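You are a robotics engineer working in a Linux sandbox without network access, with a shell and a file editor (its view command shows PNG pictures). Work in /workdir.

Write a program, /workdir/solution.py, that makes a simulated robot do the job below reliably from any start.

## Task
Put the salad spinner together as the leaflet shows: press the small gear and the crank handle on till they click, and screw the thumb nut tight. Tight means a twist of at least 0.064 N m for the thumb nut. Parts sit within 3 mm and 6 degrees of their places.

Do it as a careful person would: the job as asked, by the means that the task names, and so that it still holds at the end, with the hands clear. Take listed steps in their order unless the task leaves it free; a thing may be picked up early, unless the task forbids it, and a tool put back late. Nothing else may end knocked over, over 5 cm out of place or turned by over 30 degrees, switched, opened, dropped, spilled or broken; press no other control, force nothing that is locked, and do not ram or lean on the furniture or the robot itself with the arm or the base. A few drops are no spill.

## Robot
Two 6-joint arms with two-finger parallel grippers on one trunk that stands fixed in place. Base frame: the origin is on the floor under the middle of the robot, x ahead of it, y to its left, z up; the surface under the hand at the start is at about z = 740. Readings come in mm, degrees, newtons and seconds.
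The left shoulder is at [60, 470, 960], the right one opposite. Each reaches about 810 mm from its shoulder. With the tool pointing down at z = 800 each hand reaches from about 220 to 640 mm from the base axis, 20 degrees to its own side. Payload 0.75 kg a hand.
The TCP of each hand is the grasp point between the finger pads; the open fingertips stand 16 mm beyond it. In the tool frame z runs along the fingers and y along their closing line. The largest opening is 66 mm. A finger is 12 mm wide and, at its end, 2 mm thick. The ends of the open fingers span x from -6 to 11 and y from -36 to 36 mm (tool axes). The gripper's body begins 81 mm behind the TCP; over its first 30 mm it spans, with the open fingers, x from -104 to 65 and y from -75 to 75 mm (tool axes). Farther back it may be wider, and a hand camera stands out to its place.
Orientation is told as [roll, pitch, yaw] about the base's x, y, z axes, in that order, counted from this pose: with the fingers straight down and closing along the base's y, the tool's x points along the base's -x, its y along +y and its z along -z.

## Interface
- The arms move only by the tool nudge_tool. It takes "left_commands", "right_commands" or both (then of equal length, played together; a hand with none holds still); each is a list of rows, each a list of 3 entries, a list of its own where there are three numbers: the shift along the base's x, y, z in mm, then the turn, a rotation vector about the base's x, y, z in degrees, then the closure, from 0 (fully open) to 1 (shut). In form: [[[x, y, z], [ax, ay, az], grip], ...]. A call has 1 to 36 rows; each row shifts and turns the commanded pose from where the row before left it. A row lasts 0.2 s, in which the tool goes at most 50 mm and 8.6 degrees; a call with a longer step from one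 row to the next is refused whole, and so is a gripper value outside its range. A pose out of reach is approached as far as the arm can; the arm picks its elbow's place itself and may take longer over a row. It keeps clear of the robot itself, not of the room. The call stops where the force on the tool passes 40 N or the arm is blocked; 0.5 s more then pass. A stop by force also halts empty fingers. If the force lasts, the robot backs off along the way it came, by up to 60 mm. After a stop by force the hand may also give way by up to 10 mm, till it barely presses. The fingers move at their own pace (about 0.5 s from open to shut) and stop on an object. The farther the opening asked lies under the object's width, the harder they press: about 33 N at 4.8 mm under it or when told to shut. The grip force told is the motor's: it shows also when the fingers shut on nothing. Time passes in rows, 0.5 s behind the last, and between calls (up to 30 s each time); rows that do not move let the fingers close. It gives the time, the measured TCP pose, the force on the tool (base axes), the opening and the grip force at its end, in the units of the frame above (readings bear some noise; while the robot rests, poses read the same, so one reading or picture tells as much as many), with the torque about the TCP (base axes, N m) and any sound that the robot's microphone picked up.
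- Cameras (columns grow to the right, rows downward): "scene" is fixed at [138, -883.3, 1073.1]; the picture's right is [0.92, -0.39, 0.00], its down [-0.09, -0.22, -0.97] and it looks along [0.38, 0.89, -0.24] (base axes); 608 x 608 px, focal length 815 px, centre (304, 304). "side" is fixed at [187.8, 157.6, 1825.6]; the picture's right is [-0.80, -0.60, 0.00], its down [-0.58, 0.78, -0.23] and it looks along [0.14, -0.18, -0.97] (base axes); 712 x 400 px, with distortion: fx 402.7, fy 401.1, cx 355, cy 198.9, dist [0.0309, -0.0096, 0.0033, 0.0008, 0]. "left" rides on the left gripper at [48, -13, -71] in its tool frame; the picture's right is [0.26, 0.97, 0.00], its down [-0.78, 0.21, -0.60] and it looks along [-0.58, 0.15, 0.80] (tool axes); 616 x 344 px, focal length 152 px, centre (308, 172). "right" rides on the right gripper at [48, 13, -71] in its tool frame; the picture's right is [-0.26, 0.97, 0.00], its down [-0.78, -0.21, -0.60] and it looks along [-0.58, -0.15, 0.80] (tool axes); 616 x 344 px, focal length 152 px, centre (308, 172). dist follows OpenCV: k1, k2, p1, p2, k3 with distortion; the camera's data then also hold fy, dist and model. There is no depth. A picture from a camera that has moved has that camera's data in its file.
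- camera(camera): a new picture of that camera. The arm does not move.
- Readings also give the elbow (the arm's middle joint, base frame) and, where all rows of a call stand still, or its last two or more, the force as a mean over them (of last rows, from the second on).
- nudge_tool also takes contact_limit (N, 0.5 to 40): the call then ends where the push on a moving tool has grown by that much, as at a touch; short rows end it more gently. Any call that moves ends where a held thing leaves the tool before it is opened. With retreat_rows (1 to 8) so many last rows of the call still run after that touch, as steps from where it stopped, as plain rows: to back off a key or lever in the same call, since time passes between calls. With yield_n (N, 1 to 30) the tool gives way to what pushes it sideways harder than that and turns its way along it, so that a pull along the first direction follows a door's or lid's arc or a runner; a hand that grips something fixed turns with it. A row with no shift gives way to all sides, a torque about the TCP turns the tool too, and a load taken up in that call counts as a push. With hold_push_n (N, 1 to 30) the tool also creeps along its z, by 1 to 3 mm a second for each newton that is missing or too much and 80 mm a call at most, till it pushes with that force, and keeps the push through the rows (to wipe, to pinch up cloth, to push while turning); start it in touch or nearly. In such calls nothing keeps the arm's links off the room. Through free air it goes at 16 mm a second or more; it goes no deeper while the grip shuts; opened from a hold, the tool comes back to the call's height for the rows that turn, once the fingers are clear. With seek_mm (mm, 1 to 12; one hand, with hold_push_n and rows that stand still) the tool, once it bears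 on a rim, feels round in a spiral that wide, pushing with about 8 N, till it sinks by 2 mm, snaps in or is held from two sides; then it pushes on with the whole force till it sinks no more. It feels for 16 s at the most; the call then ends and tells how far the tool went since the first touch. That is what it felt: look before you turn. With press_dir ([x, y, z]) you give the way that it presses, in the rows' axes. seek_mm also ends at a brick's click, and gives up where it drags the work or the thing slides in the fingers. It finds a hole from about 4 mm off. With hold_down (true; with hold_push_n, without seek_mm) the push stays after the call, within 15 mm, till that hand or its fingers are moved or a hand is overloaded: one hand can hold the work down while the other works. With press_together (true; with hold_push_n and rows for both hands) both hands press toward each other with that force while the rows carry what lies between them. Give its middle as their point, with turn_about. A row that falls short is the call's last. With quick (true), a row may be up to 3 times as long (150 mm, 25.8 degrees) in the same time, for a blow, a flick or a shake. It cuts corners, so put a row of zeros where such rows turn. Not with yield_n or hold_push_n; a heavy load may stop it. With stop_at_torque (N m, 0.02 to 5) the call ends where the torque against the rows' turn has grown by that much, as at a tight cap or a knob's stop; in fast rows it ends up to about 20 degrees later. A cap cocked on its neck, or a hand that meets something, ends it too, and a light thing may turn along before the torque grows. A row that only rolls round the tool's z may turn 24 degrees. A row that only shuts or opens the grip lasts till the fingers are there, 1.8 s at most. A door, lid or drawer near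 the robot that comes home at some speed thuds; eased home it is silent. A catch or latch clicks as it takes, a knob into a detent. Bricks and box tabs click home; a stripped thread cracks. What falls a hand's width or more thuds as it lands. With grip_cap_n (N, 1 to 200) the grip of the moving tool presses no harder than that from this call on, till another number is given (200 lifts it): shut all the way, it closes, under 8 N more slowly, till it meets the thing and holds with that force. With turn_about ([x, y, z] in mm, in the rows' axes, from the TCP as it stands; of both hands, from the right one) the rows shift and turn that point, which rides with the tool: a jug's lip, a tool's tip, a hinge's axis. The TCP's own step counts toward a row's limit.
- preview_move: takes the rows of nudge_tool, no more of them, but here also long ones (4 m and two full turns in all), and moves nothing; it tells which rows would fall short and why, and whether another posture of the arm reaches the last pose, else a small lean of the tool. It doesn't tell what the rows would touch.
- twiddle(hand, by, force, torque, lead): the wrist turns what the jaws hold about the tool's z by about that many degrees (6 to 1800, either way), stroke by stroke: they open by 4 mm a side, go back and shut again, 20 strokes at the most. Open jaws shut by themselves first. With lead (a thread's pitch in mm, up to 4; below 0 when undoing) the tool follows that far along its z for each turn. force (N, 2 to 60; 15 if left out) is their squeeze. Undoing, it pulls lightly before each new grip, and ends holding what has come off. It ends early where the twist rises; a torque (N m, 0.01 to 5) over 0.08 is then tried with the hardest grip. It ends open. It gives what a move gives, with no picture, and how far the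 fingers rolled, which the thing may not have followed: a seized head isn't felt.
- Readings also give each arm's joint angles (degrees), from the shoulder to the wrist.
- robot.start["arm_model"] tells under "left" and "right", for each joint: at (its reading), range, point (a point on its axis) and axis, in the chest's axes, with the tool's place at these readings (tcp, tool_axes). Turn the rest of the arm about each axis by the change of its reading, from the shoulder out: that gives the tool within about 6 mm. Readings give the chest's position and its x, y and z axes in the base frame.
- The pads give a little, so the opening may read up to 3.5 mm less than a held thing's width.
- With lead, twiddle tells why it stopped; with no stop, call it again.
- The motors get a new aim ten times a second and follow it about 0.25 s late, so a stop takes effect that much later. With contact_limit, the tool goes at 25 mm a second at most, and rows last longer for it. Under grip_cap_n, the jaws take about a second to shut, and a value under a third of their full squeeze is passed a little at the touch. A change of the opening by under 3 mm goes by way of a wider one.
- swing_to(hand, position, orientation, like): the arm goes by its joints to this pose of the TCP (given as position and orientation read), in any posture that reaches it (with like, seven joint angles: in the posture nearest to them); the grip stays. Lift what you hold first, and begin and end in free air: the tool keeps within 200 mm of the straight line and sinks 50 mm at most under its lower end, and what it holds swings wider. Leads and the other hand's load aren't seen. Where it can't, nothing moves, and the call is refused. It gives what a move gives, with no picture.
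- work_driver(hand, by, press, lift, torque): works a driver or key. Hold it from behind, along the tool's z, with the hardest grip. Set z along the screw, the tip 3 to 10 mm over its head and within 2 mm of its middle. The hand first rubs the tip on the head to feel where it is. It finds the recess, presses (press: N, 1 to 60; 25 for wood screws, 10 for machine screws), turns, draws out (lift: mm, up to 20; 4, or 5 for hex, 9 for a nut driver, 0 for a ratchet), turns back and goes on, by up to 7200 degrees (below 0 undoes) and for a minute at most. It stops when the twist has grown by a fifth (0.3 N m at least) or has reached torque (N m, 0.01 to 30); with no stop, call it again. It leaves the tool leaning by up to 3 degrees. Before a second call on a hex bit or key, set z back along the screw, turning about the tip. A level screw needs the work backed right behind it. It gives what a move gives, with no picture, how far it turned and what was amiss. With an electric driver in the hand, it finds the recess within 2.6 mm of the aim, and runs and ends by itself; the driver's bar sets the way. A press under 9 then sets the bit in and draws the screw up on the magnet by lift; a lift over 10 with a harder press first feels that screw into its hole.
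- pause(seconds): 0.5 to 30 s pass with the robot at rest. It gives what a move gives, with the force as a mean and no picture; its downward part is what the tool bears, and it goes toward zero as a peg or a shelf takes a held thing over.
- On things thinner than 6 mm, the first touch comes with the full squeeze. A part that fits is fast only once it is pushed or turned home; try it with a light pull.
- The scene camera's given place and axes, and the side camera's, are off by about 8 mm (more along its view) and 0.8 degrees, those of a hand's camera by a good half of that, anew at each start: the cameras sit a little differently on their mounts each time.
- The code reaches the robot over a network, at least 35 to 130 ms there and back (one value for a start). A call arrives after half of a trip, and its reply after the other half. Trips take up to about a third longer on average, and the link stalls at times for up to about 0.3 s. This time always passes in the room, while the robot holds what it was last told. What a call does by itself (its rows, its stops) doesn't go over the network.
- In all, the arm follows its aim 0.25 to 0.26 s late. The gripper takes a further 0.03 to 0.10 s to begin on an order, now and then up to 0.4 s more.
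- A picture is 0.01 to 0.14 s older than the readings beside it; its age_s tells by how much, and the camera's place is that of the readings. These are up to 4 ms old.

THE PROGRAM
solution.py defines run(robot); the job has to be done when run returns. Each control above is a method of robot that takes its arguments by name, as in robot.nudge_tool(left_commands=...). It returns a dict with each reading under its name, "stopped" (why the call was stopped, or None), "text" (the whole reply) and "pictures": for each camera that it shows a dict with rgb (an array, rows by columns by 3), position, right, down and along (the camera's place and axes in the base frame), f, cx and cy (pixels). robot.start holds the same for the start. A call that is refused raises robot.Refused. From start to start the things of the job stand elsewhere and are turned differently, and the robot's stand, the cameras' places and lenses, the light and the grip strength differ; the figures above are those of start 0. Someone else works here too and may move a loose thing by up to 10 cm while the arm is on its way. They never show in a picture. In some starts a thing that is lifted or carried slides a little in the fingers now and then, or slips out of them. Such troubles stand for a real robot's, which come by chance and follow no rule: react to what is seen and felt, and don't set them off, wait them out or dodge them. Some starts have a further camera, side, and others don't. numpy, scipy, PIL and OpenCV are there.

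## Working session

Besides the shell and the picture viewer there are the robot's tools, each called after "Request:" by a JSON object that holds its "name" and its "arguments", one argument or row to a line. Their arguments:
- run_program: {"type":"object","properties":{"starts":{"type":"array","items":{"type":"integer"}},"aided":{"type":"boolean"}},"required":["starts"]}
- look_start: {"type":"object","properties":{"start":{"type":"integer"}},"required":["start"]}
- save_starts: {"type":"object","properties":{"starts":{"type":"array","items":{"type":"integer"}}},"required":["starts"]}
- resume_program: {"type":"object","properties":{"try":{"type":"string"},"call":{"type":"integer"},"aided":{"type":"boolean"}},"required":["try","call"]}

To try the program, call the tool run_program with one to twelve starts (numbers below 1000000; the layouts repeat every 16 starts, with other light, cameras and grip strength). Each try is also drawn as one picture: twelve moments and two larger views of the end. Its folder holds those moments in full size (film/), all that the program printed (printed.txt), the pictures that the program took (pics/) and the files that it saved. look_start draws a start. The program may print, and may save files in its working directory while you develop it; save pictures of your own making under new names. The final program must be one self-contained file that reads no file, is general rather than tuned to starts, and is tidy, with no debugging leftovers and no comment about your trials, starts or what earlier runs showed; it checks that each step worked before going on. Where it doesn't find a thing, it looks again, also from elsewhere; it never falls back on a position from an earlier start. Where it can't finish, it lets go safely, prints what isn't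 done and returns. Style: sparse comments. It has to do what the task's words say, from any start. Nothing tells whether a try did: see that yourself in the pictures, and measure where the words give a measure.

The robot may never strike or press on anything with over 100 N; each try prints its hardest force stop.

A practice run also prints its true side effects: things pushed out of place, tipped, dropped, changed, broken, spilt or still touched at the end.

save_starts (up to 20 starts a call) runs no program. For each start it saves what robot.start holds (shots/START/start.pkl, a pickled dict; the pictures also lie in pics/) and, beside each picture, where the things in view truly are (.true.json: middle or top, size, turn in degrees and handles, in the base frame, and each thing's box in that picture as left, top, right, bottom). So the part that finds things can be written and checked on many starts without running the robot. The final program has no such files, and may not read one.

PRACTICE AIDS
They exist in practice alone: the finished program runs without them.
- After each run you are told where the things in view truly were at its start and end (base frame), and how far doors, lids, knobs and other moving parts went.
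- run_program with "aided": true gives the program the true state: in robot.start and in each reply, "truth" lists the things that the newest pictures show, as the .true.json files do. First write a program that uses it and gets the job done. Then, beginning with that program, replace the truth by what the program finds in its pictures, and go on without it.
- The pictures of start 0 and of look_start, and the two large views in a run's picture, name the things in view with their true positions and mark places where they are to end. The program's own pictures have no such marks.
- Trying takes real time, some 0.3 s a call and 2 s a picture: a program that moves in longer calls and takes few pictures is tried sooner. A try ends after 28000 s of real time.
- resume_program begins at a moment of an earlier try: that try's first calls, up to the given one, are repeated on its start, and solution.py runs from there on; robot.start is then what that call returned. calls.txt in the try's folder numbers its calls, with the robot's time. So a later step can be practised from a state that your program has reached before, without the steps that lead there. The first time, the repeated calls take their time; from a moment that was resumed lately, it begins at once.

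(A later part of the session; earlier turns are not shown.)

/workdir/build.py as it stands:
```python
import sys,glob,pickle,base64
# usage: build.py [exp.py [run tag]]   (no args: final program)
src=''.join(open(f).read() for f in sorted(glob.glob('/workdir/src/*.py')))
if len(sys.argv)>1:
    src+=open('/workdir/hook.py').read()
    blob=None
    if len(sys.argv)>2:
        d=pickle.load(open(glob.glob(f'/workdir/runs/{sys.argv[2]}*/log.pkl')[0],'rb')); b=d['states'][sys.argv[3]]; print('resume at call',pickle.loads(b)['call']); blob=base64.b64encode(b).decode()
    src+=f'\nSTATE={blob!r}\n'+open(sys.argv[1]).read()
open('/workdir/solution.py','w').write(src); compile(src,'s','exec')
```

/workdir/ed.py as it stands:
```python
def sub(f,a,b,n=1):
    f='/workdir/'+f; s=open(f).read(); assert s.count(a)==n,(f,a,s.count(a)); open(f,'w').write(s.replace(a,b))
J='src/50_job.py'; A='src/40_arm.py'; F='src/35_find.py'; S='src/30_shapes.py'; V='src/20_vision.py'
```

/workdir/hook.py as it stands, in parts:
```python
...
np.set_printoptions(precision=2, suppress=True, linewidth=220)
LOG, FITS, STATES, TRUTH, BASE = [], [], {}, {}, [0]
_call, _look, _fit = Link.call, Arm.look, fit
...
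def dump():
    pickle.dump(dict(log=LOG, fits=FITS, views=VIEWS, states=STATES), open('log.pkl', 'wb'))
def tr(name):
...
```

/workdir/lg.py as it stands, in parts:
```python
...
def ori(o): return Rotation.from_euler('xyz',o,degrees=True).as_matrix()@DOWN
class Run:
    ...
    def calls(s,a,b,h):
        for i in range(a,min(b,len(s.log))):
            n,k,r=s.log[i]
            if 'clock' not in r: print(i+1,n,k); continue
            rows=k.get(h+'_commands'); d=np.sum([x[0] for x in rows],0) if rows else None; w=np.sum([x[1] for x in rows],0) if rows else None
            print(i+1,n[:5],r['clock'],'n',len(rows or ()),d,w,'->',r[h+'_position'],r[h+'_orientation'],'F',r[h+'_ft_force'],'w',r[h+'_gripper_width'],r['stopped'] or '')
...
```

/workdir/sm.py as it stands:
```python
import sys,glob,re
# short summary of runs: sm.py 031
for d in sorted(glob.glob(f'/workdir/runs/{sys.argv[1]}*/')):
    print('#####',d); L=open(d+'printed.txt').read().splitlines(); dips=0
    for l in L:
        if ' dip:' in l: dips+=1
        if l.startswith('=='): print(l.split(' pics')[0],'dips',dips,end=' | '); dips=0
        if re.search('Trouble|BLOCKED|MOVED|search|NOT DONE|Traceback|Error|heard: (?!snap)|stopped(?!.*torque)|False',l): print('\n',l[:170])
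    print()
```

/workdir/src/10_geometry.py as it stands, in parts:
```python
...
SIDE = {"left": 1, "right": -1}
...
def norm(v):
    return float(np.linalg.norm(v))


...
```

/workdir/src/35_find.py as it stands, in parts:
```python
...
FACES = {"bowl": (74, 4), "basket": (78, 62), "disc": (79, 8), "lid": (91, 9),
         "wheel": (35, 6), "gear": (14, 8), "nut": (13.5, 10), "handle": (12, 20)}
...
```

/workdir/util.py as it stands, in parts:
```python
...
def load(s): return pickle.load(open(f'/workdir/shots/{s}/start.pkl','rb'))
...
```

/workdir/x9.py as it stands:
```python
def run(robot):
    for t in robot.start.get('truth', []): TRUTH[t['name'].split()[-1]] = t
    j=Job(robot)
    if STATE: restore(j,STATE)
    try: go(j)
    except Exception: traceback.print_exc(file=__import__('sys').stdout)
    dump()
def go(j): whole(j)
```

```bash
cd /workdir; python3 sm.py 033; cat > fin.py <<'EOF'
import sys,glob,pickle,numpy as np
np.set_printoptions(precision=1,suppress=True,linewidth=200)
for tag in sys.argv[1:]:
  for d in sorted(glob.glob(f'/workdir/runs/{tag}*/')):
    L=pickle.load(open(d+'log.pkl','rb'))['log']; T={}
    for n,k,r in L:
        for t in r.get('truth',[]): T[t['name'].split()[-1]]=t
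    c=lambda n:np.array(T[n]['centre'][:2])
    print(d[-12:],' '.join(f"{n}{c(n)-c('bowl')} z{T[n]['foot_top_z'][0]} t{T[n].get('tilt')}" for n in('basket','disc','lid','gear')), [ (T[n]['foot_top_z'][0],T[n].get('tilt')) for n in ('wheel','nut','handle')])
print(T['lid'])
EOF
python3 fin.py 031 032 033
```

```text
##### /workdir/runs/033_start20/
== 0 at call 21 clock 35.6 dips 0 | 
  62 lower: BLOCKED 1.8,1.4,3.2
== 1 at call 66 clock 100.3 dips 0 | == 2 at call 107 clock 143.4 dips 1 | == 3 at call 145 clock 177.3 dips 1 | == 4 at call 190 clock 223.5 dips 1 | == 5 at call 221 clock 255.3 dips 1 | == 6 at call 260 clock 300.5 dips 1 | == 7 at call 290 clock 329.9 dips 1 | == 8 at call 348 clock 435.9 dips 0 | == 9 at call 379 clock 465.4 dips 1 | 
##### /workdir/runs/033_start21/
== 0 at call 21 clock 37.3 dips 0 | 
  84 lower: BLOCKED 1.6,0.9,3.0
== 1 at call 88 clock 121.6 dips 0 | == 2 at call 127 clock 161.2 dips 1 | == 3 at call 163 clock 191.8 dips 1 | == 4 at call 210 clock 237.5 dips 1 | == 5 at call 249 clock 273.1 dips 2 | == 6 at call 283 clock 316.6 dips 1 | == 7 at call 320 clock 351.1 dips 1 | == 8 at call 385 clock 458.7 dips 0 | == 9 at call 416 clock 487.8 dips 1 | 
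##### /workdir/runs/033_start24/
== 0 at call 21 clock 38.9 dips 0 | 
  64 lower: BLOCKED 0.2,0.7,2.3
== 1 at call 68 clock 104.8 dips 0 | 
    [85] stopped in row 1 (left hand): the held thing left the tool; the commanded pose is now the measured one

 Trouble: the left arm was stopped on its way.
== 2 at call 128 clock 171.7 dips 1 | == 3 at call 165 clock 206.4 dips 1 | == 4 at call 208 clock 253.2 dips 1 | == 5 at call 240 clock 287.4 dips 1 | == 6 at call 282 clock 339.8 dips 1 | == 7 at call 326 clock 383.7 dips 2 | == 8 at call 384 clock 492.0 dips 0 | == 9 at call 415 clock 525.4 dips 1 | 
##### /workdir/runs/033_start26/
== 0 at call 21 clock 39.4 dips 0 | 
  88 lower: BLOCKED 2.9,-1.1,15.2
== 1 at call 92 clock 141.2 dips 0 | == 2 at call 131 clock 180.0 dips 1 | == 3 at call 165 clock 210.5 dips 1 | 
    [182] stopped in row 3 (right hand): the held thing left the tool; the commanded pose is now the measured one

 Trouble: the right arm was stopped on its way.
== 4 at call 225 clock 273.9 dips 1 | == 5 at call 259 clock 311.8 dips 1 | == 6 at call 298 clock 365.0 dips 1 | == 7 at call 329 clock 397.1 dips 1 | == 8 at call 387 clock 500.8 dips 0 | == 9 at call 417 clock 528.7 dips 1 | 
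##### /workdir/runs/033_start30/
== 0 at call 21 clock 36.5 dips 0 | 
  64 lower: BLOCKED 0.8,-0.2,3.0
== 1 at call 68 clock 108.8 dips 0 | == 2 at call 106 clock 145.3 dips 1 | == 3 at call 141 clock 177.3 dips 1 | == 4 at call 184 clock 223.2 dips 1 | == 5 at call 221 clock 258.0 dips 2 | == 6 at call 259 clock 303.8 dips 1 | == 7 at call 293 clock 336.2 dips 1 | == 8 at call 358 clock 443.8 dips 0 | == 9 at call 387 clock 474.3 dips 1 | 
##### /workdir/runs/033_start31/
== 0 at call 21 clock 39.2 dips 0 | 
  65 lower: BLOCKED 0.7,-0.9,5.5
== 1 at call 69 clock 122.3 dips 0 | == 2 at call 107 clock 163.0 dips 1 | == 3 at call 143 clock 198.1 dips 1 | == 4 at call 185 clock 242.9 dips 1 | == 5 at call 214 clock 276.3 dips 1 | == 6 at call 251 clock 323.1 dips 1 | == 7 at call 282 clock 358.0 dips 1 | == 8 at call 340 clock 467.9 dips 0 | == 9 at call 371 clock 504.5 dips 1 | 
##### /workdir/runs/033_start34/
== 0 at call 21 clock 38.9 dips 0 | 
  90 lower: BLOCKED 0.8,-1.2,3.3
== 1 at call 94 clock 146.7 dips 0 | == 2 at call 134 clock 184.1 dips 1 | == 3 at call 171 clock 217.4 dips 1 | == 4 at call 213 clock 258.2 dips 1 | == 5 at call 243 clock 287.9 dips 1 | == 6 at call 283 clock 338.1 dips 1 | == 7 at call 314 clock 371.1 dips 1 | == 8 at call 387 clock 495.0 dips 0 | == 9 at call 414 clock 522.5 dips 1 | 
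031_start17/ basket[-1. -1.] z749.0 t0 disc[ 0. -1.] z807.0 t0 lid[ 0. -2.] z820.0 t0 gear[ 0. -1.] z841.0 t0 [(841.0, 0), (863.0, 0), (863.0, 0)]
031_start19/ basket[0. 0.] z749.0 t0 disc[-1.  0.] z807.0 t0 lid[-1. -1.] z820.0 t0 gear[-1.  0.] z841.0 t0 [(841.0, 0), (863.0, 0), (863.0, 0)]
031_start22/ basket[ 0. -1.] z749.0 t0 disc[0. 0.] z807.0 t0 lid[1. 0.] z820.0 t0 gear[0. 0.] z841.0 t0 [(841.0, 0), (863.0, 0), (863.0, 0)]
031_start28/ basket[ 0. -1.] z749.0 t0 disc[0. 0.] z807.0 t0 lid[ 1. -1.] z820.0 t0 gear[0. 0.] z841.0 t0 [(841.0, 0), (863.0, 0), (863.0, 0)]
032_start16/ basket[1. 0.] z749.0 t0 disc[1. 1.] z807.0 t0 lid[1. 1.] z820.0 t0 gear[1. 1.] z841.0 t0 [(841.0, 0), (863.0, 0), (863.0, 0)]
032_start20/ basket[ 1. -1.] z749.0 t0 disc[ 0. -1.] z807.0 t0 lid[ 0. -1.] z820.0 t0 gear[-71. -15.] z829.0 t0 [(744.0, 0), (744.0, 0), (744.0, 0)]
032_start25/ basket[ 0. -1.] z749.0 t0 disc[-1. -1.] z807.0 t0 lid[-1. -2.] z820.0 t0 gear[-1. -1.] z841.0 t0 [(841.0, 0), (863.0, 0), (863.0, 0)]
032_start29/ basket[0. 0.] z749.0 t0 disc[ 1. -1.] z807.0 t0 lid[2. 0.] z820.0 t0 gear[ 1. -1.] z841.0 t0 [(841.0, 0), (863.0, 0), (863.0, 0)]
033_start20/ basket[0. 0.] z749.0 t0 disc[0. 1.] z807.0 t0 lid[1. 1.] z820.0 t0 gear[0. 1.] z841.0 t0 [(841.0, 0), (863.0, 0), (863.0, 0)]
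033_start21/ basket[0. 0.] z749.0 t0 disc[1. 0.] z807.0 t0 lid[2. 0.] z820.0 t0 gear[1. 0.] z841.0 t0 [(841.0, 0), (863.0, 0), (863.0, 0)]
033_start24/ basket[0. 0.] z749.0 t0 disc[0. 1.] z807.0 t0 lid[1. 1.] z820.0 t0 gear[0. 1.] z841.0 t0 [(841.0, 0), (863.0, 0), (863.0, 0)]
033_start26/ basket[ 0. -1.] z749.0 t0 disc[-1. -1.] z807.0 t0 lid[0. 0.] z820.0 t0 gear[-1. -1.] z841.0 t0 [(841.0, 0), (863.0, 0), (863.0, 0)]
033_start30/ basket[0. 0.] z749.0 t0 disc[ 0. -1.] z807.0 t0 lid[1. 0.] z820.0 t0 gear[ 0. -1.] z841.0 t0 [(841.0, 0), (863.0, 0), (863.0, 0)]
033_start31/ basket[0. 0.] z748.0 t0 disc[0. 1.] z807.0 t0 lid[0. 2.] z820.0 t0 gear[0. 1.] z841.0 t0 [(841.0, 0), (863.0, 0), (863.0, 0)]
033_start34/ basket[0. 0.] z749.0 t0 disc[-1. -1.] z807.0 t0 lid[ 0. -2.] z820.0 t0 gear[-1. -1.] z841.0 t0 [(841.0, 0), (863.0, 0), (863.0, 0)]
{'name': 'spinner lid', 'centre': [369.0, 29.0, 847.0], 'size': [182.0, 182.0, 54.0], 'yaw': -120.0, 'tilt': 0, 'foot_top_z': [820.0, 874.0]}
```

```bash
cd /workdir && grep -n -A14 "== 1 at" runs/033_start24/printed.txt | cut -c1-220; echo; grep -n -B8 -A3 "BLOCKED" runs/033_start26/printed.txt | cut -c1-220; grep -n -A12 "== 3 at" runs/033_start26/printed.txt | cut -c1-220; python3 - <<'EOF'
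from lg import *
r=Run('033_start31'); last=None
for i,(n,k,x) in enumerate(r.log):
    for t in x.get('truth',[]):
        if 'black' in t['name'] and t['centre']!=last: last=t['centre']; print(i+1,t['centre'])
r=Run('033_start24'); r.calls(78,92,'left')
r=Run('033_start26'); r.calls(70,92,'left'); r.calls(176,186,'right')
EOF
```

```text
12:== 1 at call 68 clock 104.8 pics 17 cpu 26 wall 224
13- 72 inspect: bowl (406.2,9.4,741.4 y0 t0.7 s0.99/237) T(414,6 z740 y-83 t0)
14- 83 pick: basket (422.7,333.2,744.6 y-0 t0.1 s0.92/133) l lean3 q6 -3 str382 w23.9 held 5.2,-0.0,29.9 T(432,331 z768 y-91 t0)
15-   [85] stopped in row 1 (left hand): the held thing left the tool; the commanded pose is now the measured one
16-Trouble: the left arm was stopped on its way.
17- 87 inspect: bowl (406.2,9.3,741.4 y0 t0.5 s0.99/237) T(414,6 z740 y-83 t0)
18- 98 pick: basket (421.2,332.7,744.8 y-0 t0.2 s0.93/137) l lean3 q6 -4 str382 w24.0 held 5.5,-0.0,29.5 T(433,328 z769 y-93 t0)
19- 101 measure: gap 97.8 off -0.9,0.8 held 4.5,0.0,31.3 s0.28 w24.0 (405.1,10.3,848.0 y-32 t0.3) T(414,7 z849 y-125 t1) F-2
20- 102 bowl_change: 0.000
21- 108 measure: gap 22.4 off -0.8,1.7 held 4.5,-0.0,31.3 s0.30 w24.0 (405.2,11.3,773.0 y-32 t0.4) T(414,8 z773 y-125 t1) F2
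22- 112 dip: (403.8,13.6,763.1 y-32 t0.8) T(413,10 z763 y-125 t1) F0
23- 117 push: 0.0 (405.3,9.4,750.6 y-32 t0.3) T(414,6 z750 y-125 t1) F-2
24- 118 measure: gap -0.7 off -0.8,-0.1 held 4.5,0.0,31.3 s0.31 w24.0 (405.3,9.4,750.6 y-32 t0.3) T(414,6 z750 y-125 t1) F-2
25- 123 push: 4 (405.0,9.7,747.4 y-32 t0.2) T(414,6 z748 y-125 t1) F0
26- 128 seated: True (405.2,9.8,749.8 y0 t0.1 s0.94/198) rel -0.9,0.4,-0.6 T(414,6 z749 y-125 t0)

5- 25 choose_spot: 380.0,4.0,740.0
6- 37 pick: nut (327.0,3.9,739.5 y0 t0.1 s0.89/47) r lean0 q6 -1 str547 w26.1 held -0.2,-0.0,17.1 T(316,5 z768 y106 t1)
7- 37 free_place: 336.0,-452.0,740.0
8- 48 push: 0.0 (336.8,-451.4,736.4 y-57 t0.3) T(321,-454 z740 y49 t0) F-2
9- 62 pick: handle (358.4,-151.3,745.3 y-0 t0.1 s1.00/55) r lean0 q6 -1 str439 w22.1 held 1.6,-0.0,27.0 T(346,-154 z771 y-48 t0)
10- 62 free_place: 380.0,-196.0,744.0
11- 72 push: 0.0 (379.8,-194.8,746.2 y-6 t0.3) T(369,-198 z744 y-54 t0) F-0
12- 78 inspect: bowl (524.0,33.5,741.5 y0 t0.6 s1.00/254) T(533,48 z740 y-77 t0)
13: 88 lower: BLOCKED 2.9,-1.1,15.2
14- 92 inspect: bowl (385.6,0.2,741.7 y0 t0.4 s1.00/238) T(396,12 z740 y-79 t0)
15-== 1 at call 92 clock 141.2 pics 19 cpu 29 wall 278
16- 94 inspect: bowl (385.8,0.2,741.4 y0 t0.5 s1.00/242) T(396,12 z740 y-79 t0)
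37:== 3 at call 165 clock 210.5 pics 35 cpu 34 wall 431
38- 171 inspect: disc (407.4,15.4,804.4 y-0 t0.2 s1.00/224) T(397,12 z807 y-131 t0)
39- 181 pick: lid (564.7,-205.4,743.2 y-90 t0.5 s0.90/156) r lean12 q6 -73 str555 w30.2 held 5.9,-0.0,26.7 T(554,-207 z744 y-89 t0)
40-   [182] stopped in row 3 (right hand): the held thing left the tool; the commanded pose is now the measured one
41-Trouble: the right arm was stopped on its way.
42- 187 inspect: disc (407.3,15.2,804.7 y-0 t0.3 s1.00/222) T(397,12 z807 y-131 t0)
43- 197 pick: lid (565.8,-202.2,742.1 y-89 t0.5 s0.89/160) r lean12 q6 -73 str558 w29.0 held 6.2,0.0,27.3 T(554,-206 z769 y-89 t0)
44- 200 measure: gap 60.3 off -0.8,-1.4 held 6.5,0.4,26.9 s0.77 w29.0 (406.6,14.0,877.9 y-125 t2.1) T(396,12 z875 y-125 t2) F-2
45- 201 bowl_change: 0.000
46- 206 measure: gap 39.2 off -0.3,0.7 held 6.5,0.3,26.9 s0.78 w29.0 (407.1,16.1,857.1 y-126 t0.2) T(397,13 z858 y-126 t0) F2
47- 210 dip: (408.7,14.6,847.3 y-126 t1.1) T(398,12 z847 y-126 t1) F2
48- 216 push: 0.0 (406.5,17.4,817.7 y-126 t0.3) T(396,14 z820 y-126 t0) F2
49- 217 measure: gap 0.1 off -1.1,1.8 held 6.8,0.3,26.8 s0.79 w29.0 (406.4,17.2,817.7 y-126 t0.3) T(396,14 z820 y-126 t0) F2
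1 [432.0, -262.0, 746.0]
194 [433.0, -262.0, 746.0]
195 [434.0, -266.0, 746.0]
79 nudge 120.3 n 2 [ -0.76  -2.13 -15.47] [ 0.05 -0.01 -0.27] -> [433.4, 328.3, 787.0] [-2.8, -6.5, -13.9] F [0.5, -1.3, 2.0] w 42.1 
80 nudge 121.2 n 1 [ 7.05 -1.77 -3.05] [ 0.03 -0.79  0.43] -> [435.2, 328.2, 780.1] [-2.5, -6.8, -13.3] F [-4.7, 0.7, 2.4] w 42.1 
81 nudge 122.1 n 1 [ 0.42  1.6  -2.91] [-0.1   0.37  0.03] -> [436.5, 327.6, 777.3] [-2.5, -6.6, -13.9] F [-5.8, 3.0, 1.1] w 42.1 
82 nudge 123.3 n 2 [0. 0. 0.] [0. 0. 0.] -> [436.7, 327.7, 777.3] [-2.6, -6.6, -13.8] F [-2.5, 0.9, 2.3] w 23.9 
83 nudge 124.8 n 4 [ 2.4  -2.17 35.32] [-0.53 -1.02 -0.25] -> [435.3, 328.1, 801.8] [-2.9, -6.2, -13.9] F [-0.5, 0.1, -5.4] w 23.9 
84 nudge 126.4 n 4 [-2.21 -0.96 88.27] [-0.5   0.15 -0.62] -> [437.3, 326.2, 889.6] [-3.3, -6.5, -14.1] F [-1.0, -0.2, -4.0] w 0.0 
85 nudge 127.2 n 14 [ -27.73 -330.34  -11.25] [ -0.11   1.64 -34.29] -> [439.4, 325.3, 891.7] [-3.3, -6.8, -14.3] F [1.4, -0.7, 1.4] w 0.0 stopped in row 1 (left hand): the held thing left the tool; the commanded pose is now the measured one
86 nudge 129.8 n 9 [ -38.69 -316.07  -27.02] [  1.53   3.5  -33.99] -> [396.1, 15.5, 860.9] [-3.6, -2.6, -48.2] F [-6.9, 9.1, -0.6] w 65.8 
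87 camera {'camera': 'left'}
88 camera {'camera': 'right'}
89 nudge 131.2 n 1 [ 2.21 -2.38 29.11] [-1.62 -1.25 -0.07] -> [397.9, 13.2, 871.9] [-3.6, -2.9, -48.3] F [2.0, -4.4, -3.2] w 65.8 
90 nudge 133.8 n 10 [ 35.93 316.52  -9.02] [-1.08 -3.02 34.41] -> [436.9, 325.0, 879.4] [-3.1, -7.3, -14.0] F [6.8, -2.7, -1.2] w 65.8 
91 nudge 134.9 n 2 [ -5.14   2.66 -50.61] [0.8  2.16 0.13] -> [432.8, 326.7, 838.6] [-2.9, -6.3, -14.0] F [0.8, -0.5, 1.8] w 65.8 
92 camera {'camera': 'left'}
71 nudge 110.4 n 0 None None -> [304.4, 369.8, 1016.3] [1.9, 1.6, -74.8] F [0.9, -1.5, -0.2] w 66.0 
72 nudge 111.2 n 0 None None -> [304.4, 369.8, 1016.4] [1.9, 1.6, -74.8] F [0.3, -0.7, -0.7] w 66.0 
73 nudge 112.3 n 0 None None -> [304.4, 369.8, 1016.4] [1.9, 1.6, -74.8] F [-0.1, -0.5, -0.1] w 66.0 
74 nudge 113.7 n 0 None None -> [304.4, 369.8, 1016.4] [1.9, 1.6, -74.8] F [0.3, 0.1, -1.3] w 66.0 
75 nudge 114.9 n 0 None None -> [304.4, 369.8, 1016.4] [1.9, 1.6, -74.8] F [0.7, -0.4, -0.7] w 66.0 
76 nudge 117.1 n 0 None None -> [304.4, 369.8, 1016.4] [1.9, 1.6, -74.8] F [1.2, -0.4, 0.0] w 66.0 
77 nudge 120.1 n 12 [ 218.52 -318.29 -153.69] [-12.76  -9.9   32.53] -> [521.2, 54.0, 857.9] [4.6, -12.8, -42.3] F [-9.3, 10.4, -0.9] w 66.0 
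78 camera {'camera': 'left'}
79 nudge 124.0 n 14 [-53.06  56.55  23.11] [-19.17   9.69  87.4 ] -> [468.1, 108.8, 866.5] [-9.3, -5.3, 49.0] F [9.4, -8.3, -2.2] w 36.0 
80 camera {'camera': 'left'}
81 nudge 125.6 n 4 [ -1.88  -1.21 -50.24] [-1.17  1.63 -1.41] -> [468.2, 106.6, 834.3] [-10.7, -3.5, 47.7] F [0.9, -0.9, 2.4] w 36.0 
82 nudge 126.4 n 1 [ 5.71 -6.73 -4.91] [-0.75 -0.44  0.09] -> [470.4, 103.2, 823.8] [-10.8, -3.0, 47.7] F [-6.6, 5.9, 1.5] w 36.0 
83 nudge 127.2 n 1 [-0.34 -1.31 -4.26] [ 0.32 -0.25 -0.24] -> [472.4, 101.8, 819.4] [-10.7, -3.1, 47.8] F [-6.5, 6.2, 0.8] w 36.0 
84 nudge 128.4 n 2 [0. 0. 0.] [0. 0. 0.] -> [473.1, 102.1, 819.2] [-10.8, -3.1, 48.4] F [-6.1, 6.3, 1.6] w 2.3 
85 nudge 129.8 n 4 [ 2.97 -1.12 42.34] [-1.03 -1.19  0.29] -> [469.9, 103.7, 838.9] [-10.0, -3.4, 48.1] F [1.4, -0.5, -6.7] w 2.3 
86 nudge 132.8 n 12 [-143.19  -33.64    0.11] [-1.34 -0.56 -0.6 ] -> [331.8, 69.5, 848.4] [-12.2, -3.2, 47.3] F [4.9, -8.1, -5.4] w 2.3 
87 nudge 133.8 n 2 [ -3.4    2.77 -33.14] [1.33 1.69 0.78] -> [332.0, 67.6, 833.3] [-12.3, -2.8, 48.1] F [0.0, 1.6, 3.5] w 2.3 
88 nudge 134.6 n 1 [-0.42  2.52 -9.83] [ 0.35  0.5  -0.23] -> [333.2, 68.0, 832.1] [-12.4, -2.6, 48.1] F [-2.5, 4.9, 16.5] w 2.3 
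89 nudge 135.8 n 2 [0. 0. 0.] [0. 0. 0.] -> [332.1, 68.8, 824.6] [-11.9, -2.7, 48.2] F [0.7, -1.1, 3.0] w 30.7 
90 nudge 137.2 n 4 [-4.46 -0.01 67.02] [-1.55 -1.2  -0.22] -> [323.5, 74.1, 876.8] [-11.8, -2.7, 48.1] F [0.2, -0.1, -5.2] w 30.7 
91 nudge 141.2 n 17 [ 59.88 -45.08 -25.81] [ 21.62   6.47 -99.73] -> [383.2, 26.4, 860.5] [2.8, 2.0, -53.3] F [-7.2, 10.5, -0.8] w 65.4 
92 camera {'camera': 'left'}
177 nudge 225.2 n 2 [  4.44   0.27 -10.23] [ 0.3  -0.57  0.04] -> [552.7, -213.8, 779.1] [3.3, -9.4, 92.4] F [-7.6, -4.0, 2.5] w 45.9 
178 nudge 226.0 n 1 [-4.87 -1.65 -8.74] [-0.1   0.57  0.24] -> [551.7, -215.5, 774.1] [3.0, -9.5, 92.3] F [0.3, 0.1, 2.8] w 45.9 
179 nudge 226.8 n 1 [2.11 4.49 0.05] [ 0.3  -0.2   0.62] -> [550.9, -214.4, 770.3] [3.4, -9.7, 92.6] F [-10.0, -3.5, 1.1] w 45.9 
180 nudge 228.0 n 2 [0. 0. 0.] [0. 0. 0.] -> [551.5, -214.1, 770.3] [3.4, -9.7, 92.9] F [-6.4, -2.8, 1.3] w 28.8 
181 nudge 229.4 n 4 [ 6.29  0.87 44.46] [ 0.57 -1.92 -0.28] -> [554.1, -213.5, 794.9] [3.0, -9.6, 93.0] F [1.6, 1.0, -4.4] w 30.2 
182 nudge 230.6 n 5 [ -2.25  -1.02 110.38] [-0.31 -0.13 -0.3 ] -> [557.1, -211.5, 830.5] [2.3, -10.1, 92.9] F [1.3, 1.2, 3.0] w 0.1 stopped in row 3 (right hand): the held thing left the tool; the commanded pose is now the measured one
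183 nudge 231.8 n 2 [0. 0. 0.] [0. 0. 0.] -> [557.1, -211.4, 830.2] [2.3, -10.1, 92.8] F [0.6, 0.4, 1.6] w 14.0 
184 nudge 233.6 n 6 [ 1.7   1.33 69.38] [ 0.25 -1.21 -0.12] -> [556.0, -213.3, 877.7] [3.2, -9.7, 92.4] F [1.0, 0.7, -2.6] w 14.0 
185 nudge 234.9 n 1 [-0.02 -0.45 10.23] [-0.03 -0.01 -0.07] -> [556.3, -213.5, 888.3] [3.1, -9.4, 92.4] F [1.4, 1.4, -5.0] w 66.0 
186 nudge 237.7 n 11 [-165.53  201.02  -19.24] [-12.57  -0.83 -36.18] -> [390.1, -9.7, 884.8] [-2.7, 1.6, 57.1] F [-7.1, -9.7, -1.1] w 66.0 
```

View /workdir/runs/033_start34/film.png

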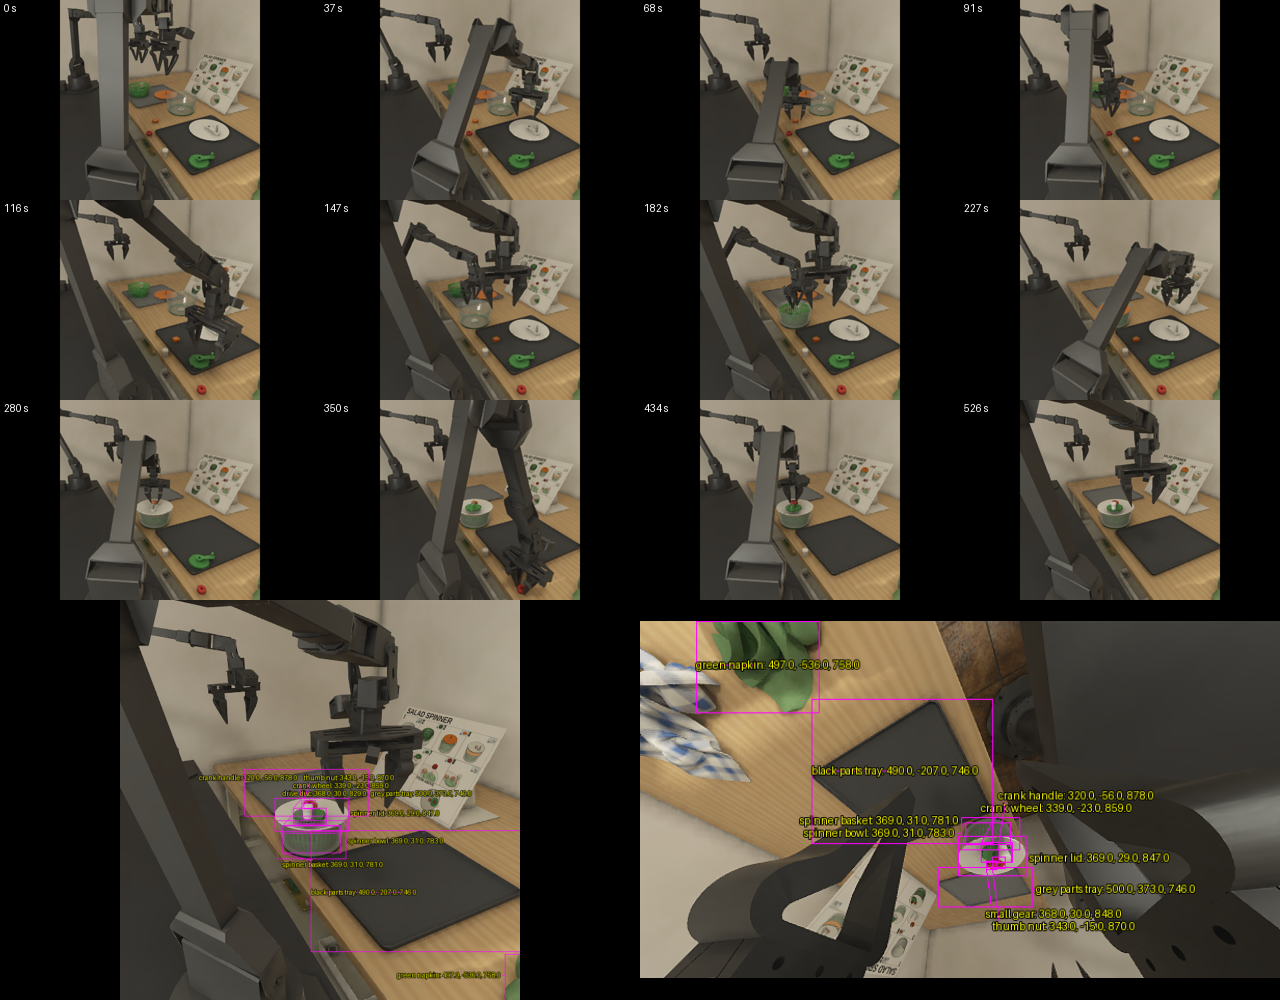

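```bash
cd /workdir; cat > t38.py <<'EOF'
from lg import *
for d in sorted(glob.glob('/workdir/runs/0[23]*_start*/')):
    tag=d.split('/')[-2]
    if int(tag[:3])<27: continue
    try: r=Run(tag)
    except Exception: continue
    T={}; hold={}; out=[]
    for i,(n,k,x) in enumerate(r.log):
        for t in x.get('truth',[]): T[t['name'].split()[-1]]=t
        if 'clock' not in x or not T: continue
        for h in SIDE:
            p=np.array(x[h+'_position']); R=ori(x[h+'_orientation']); w=x[h+'_gripper_width']; g=x[h+'_grasp_force']
            if h not in hold and g>10 and w>1:
                name=min((m for m in FACES if m in T),key=lambda m:norm(np.array(T[m]['centre'])-p)+60*(m=='bowl')*(w>8)-200*(m=='bowl')*(w<8))
                hold[h]=[name,R.T@(np.array(T[name]['centre'])-p),x['clock'],p[2],False]
            elif h in hold:
                name,rel,t0,z0,done=hold[h]
                if g<5: del hold[h]; continue
                now=R.T@(np.array(T[name]['centre'])-p)
                if now[2]-rel[2]>4.5 and not done and t0>0 and not (name=='nut' and z0>860):
                    hold[h][4]=True; out.append(f'{name}@{i+1} t{x["clock"]-t0:.1f} h{p[2]-z0:.0f} d{now-rel} w{w}')
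    print(tag,out)
EOF
python3 t38.py
```

```text
027_start0 []
028_start7 []
029_start23 []
030_start27 []
030_start28 []
031_start17 []
031_start19 []
031_start22 []
031_start28 []
032_start16 []
032_start20 []
032_start25 []
032_start29 []
033_start20 []
033_start21 []
033_start24 ['basket@84 t3.1 h112 d[ 15.35   6.25 111.09] w0.0']
033_start26 ['bowl@86 t4.4 h29 d[-0.63  3.8  15.83] w2.3', 'disc@143 t1.4 h22 d[ 0.76 -1.21 11.32] w10.8']
033_start30 []
033_start31 []
033_start34 []
```

```bash
cd /workdir && python3 - <<'EOF'
from ed import *
sub('hook.py',"LOG, FITS, STATES","TRACE = []\n_print = print\ndef print(*a): TRACE.append(' '.join(map(str, a)))\nLOG, FITS, STATES")
sub('hook.py',"    pickle.dump(dict(log=LOG","    open('trace.txt', 'w').write('\\n'.join(TRACE) + '\\n'); _print([l[:60] for l in TRACE if l.startswith(('Trouble', 'NOT'))])\n    pickle.dump(dict(log=LOG")
sub('hook.py',"traceback.print_exc(file=__import__('sys').stdout)","print(traceback.format_exc()); _print('CRASH')")
sub('sm.py',"open(d+'printed.txt')","open((glob.glob(d+'trace.txt') or [d+'printed.txt'])[0])")
sub('sm.py',"print(l.split(' pics')[0],'dips',dips,end=' | ')","print(l.split()[1]+'@'+l.split()[4]+'/'+str(dips),end=' ')")
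sub('sm.py',"'Trouble|BLOCKED|","'Trouble|BLOCKED.*,\\d\\d+\\.\\d$|")
EOF
python3 build.py x9.py; python3 sm.py 033_start24
```

```text
##### /workdir/runs/033_start24/
== 0 at call 21 clock 38.9 dips 0 | 
  64 lower: BLOCKED 0.2,0.7,2.3
== 1 at call 68 clock 104.8 dips 0 | 
    [85] stopped in row 1 (left hand): the held thing left the tool; the commanded pose is now the measured one

 Trouble: the left arm was stopped on its way.
== 2 at call 128 clock 171.7 dips 1 | == 3 at call 165 clock 206.4 dips 1 | == 4 at call 208 clock 253.2 dips 1 | == 5 at call 240 clock 287.4 dips 1 | == 6 at call 282 clock 339.8 dips 1 | == 7 at call 326 clock 383.7 dips 2 | == 8 at call 384 clock 492.0 dips 0 | == 9 at call 415 clock 525.4 dips 1 | Traceback (most recent call last):
  File "<stdin>", line 4, in <module>
  File "/workdir/ed.py", line 2, in sub
    f='/workdir/'+f; s=open(f).read(); assert s.count(a)==n,(f,a,s.count(a)); open(f,'w').write(s.replace(a,b))
                                              ^^^^^^^^^^^^^
AssertionError: ('/workdir/hook.py', "traceback.print_exc(file=__import__('sys').stdout)", 0)
```

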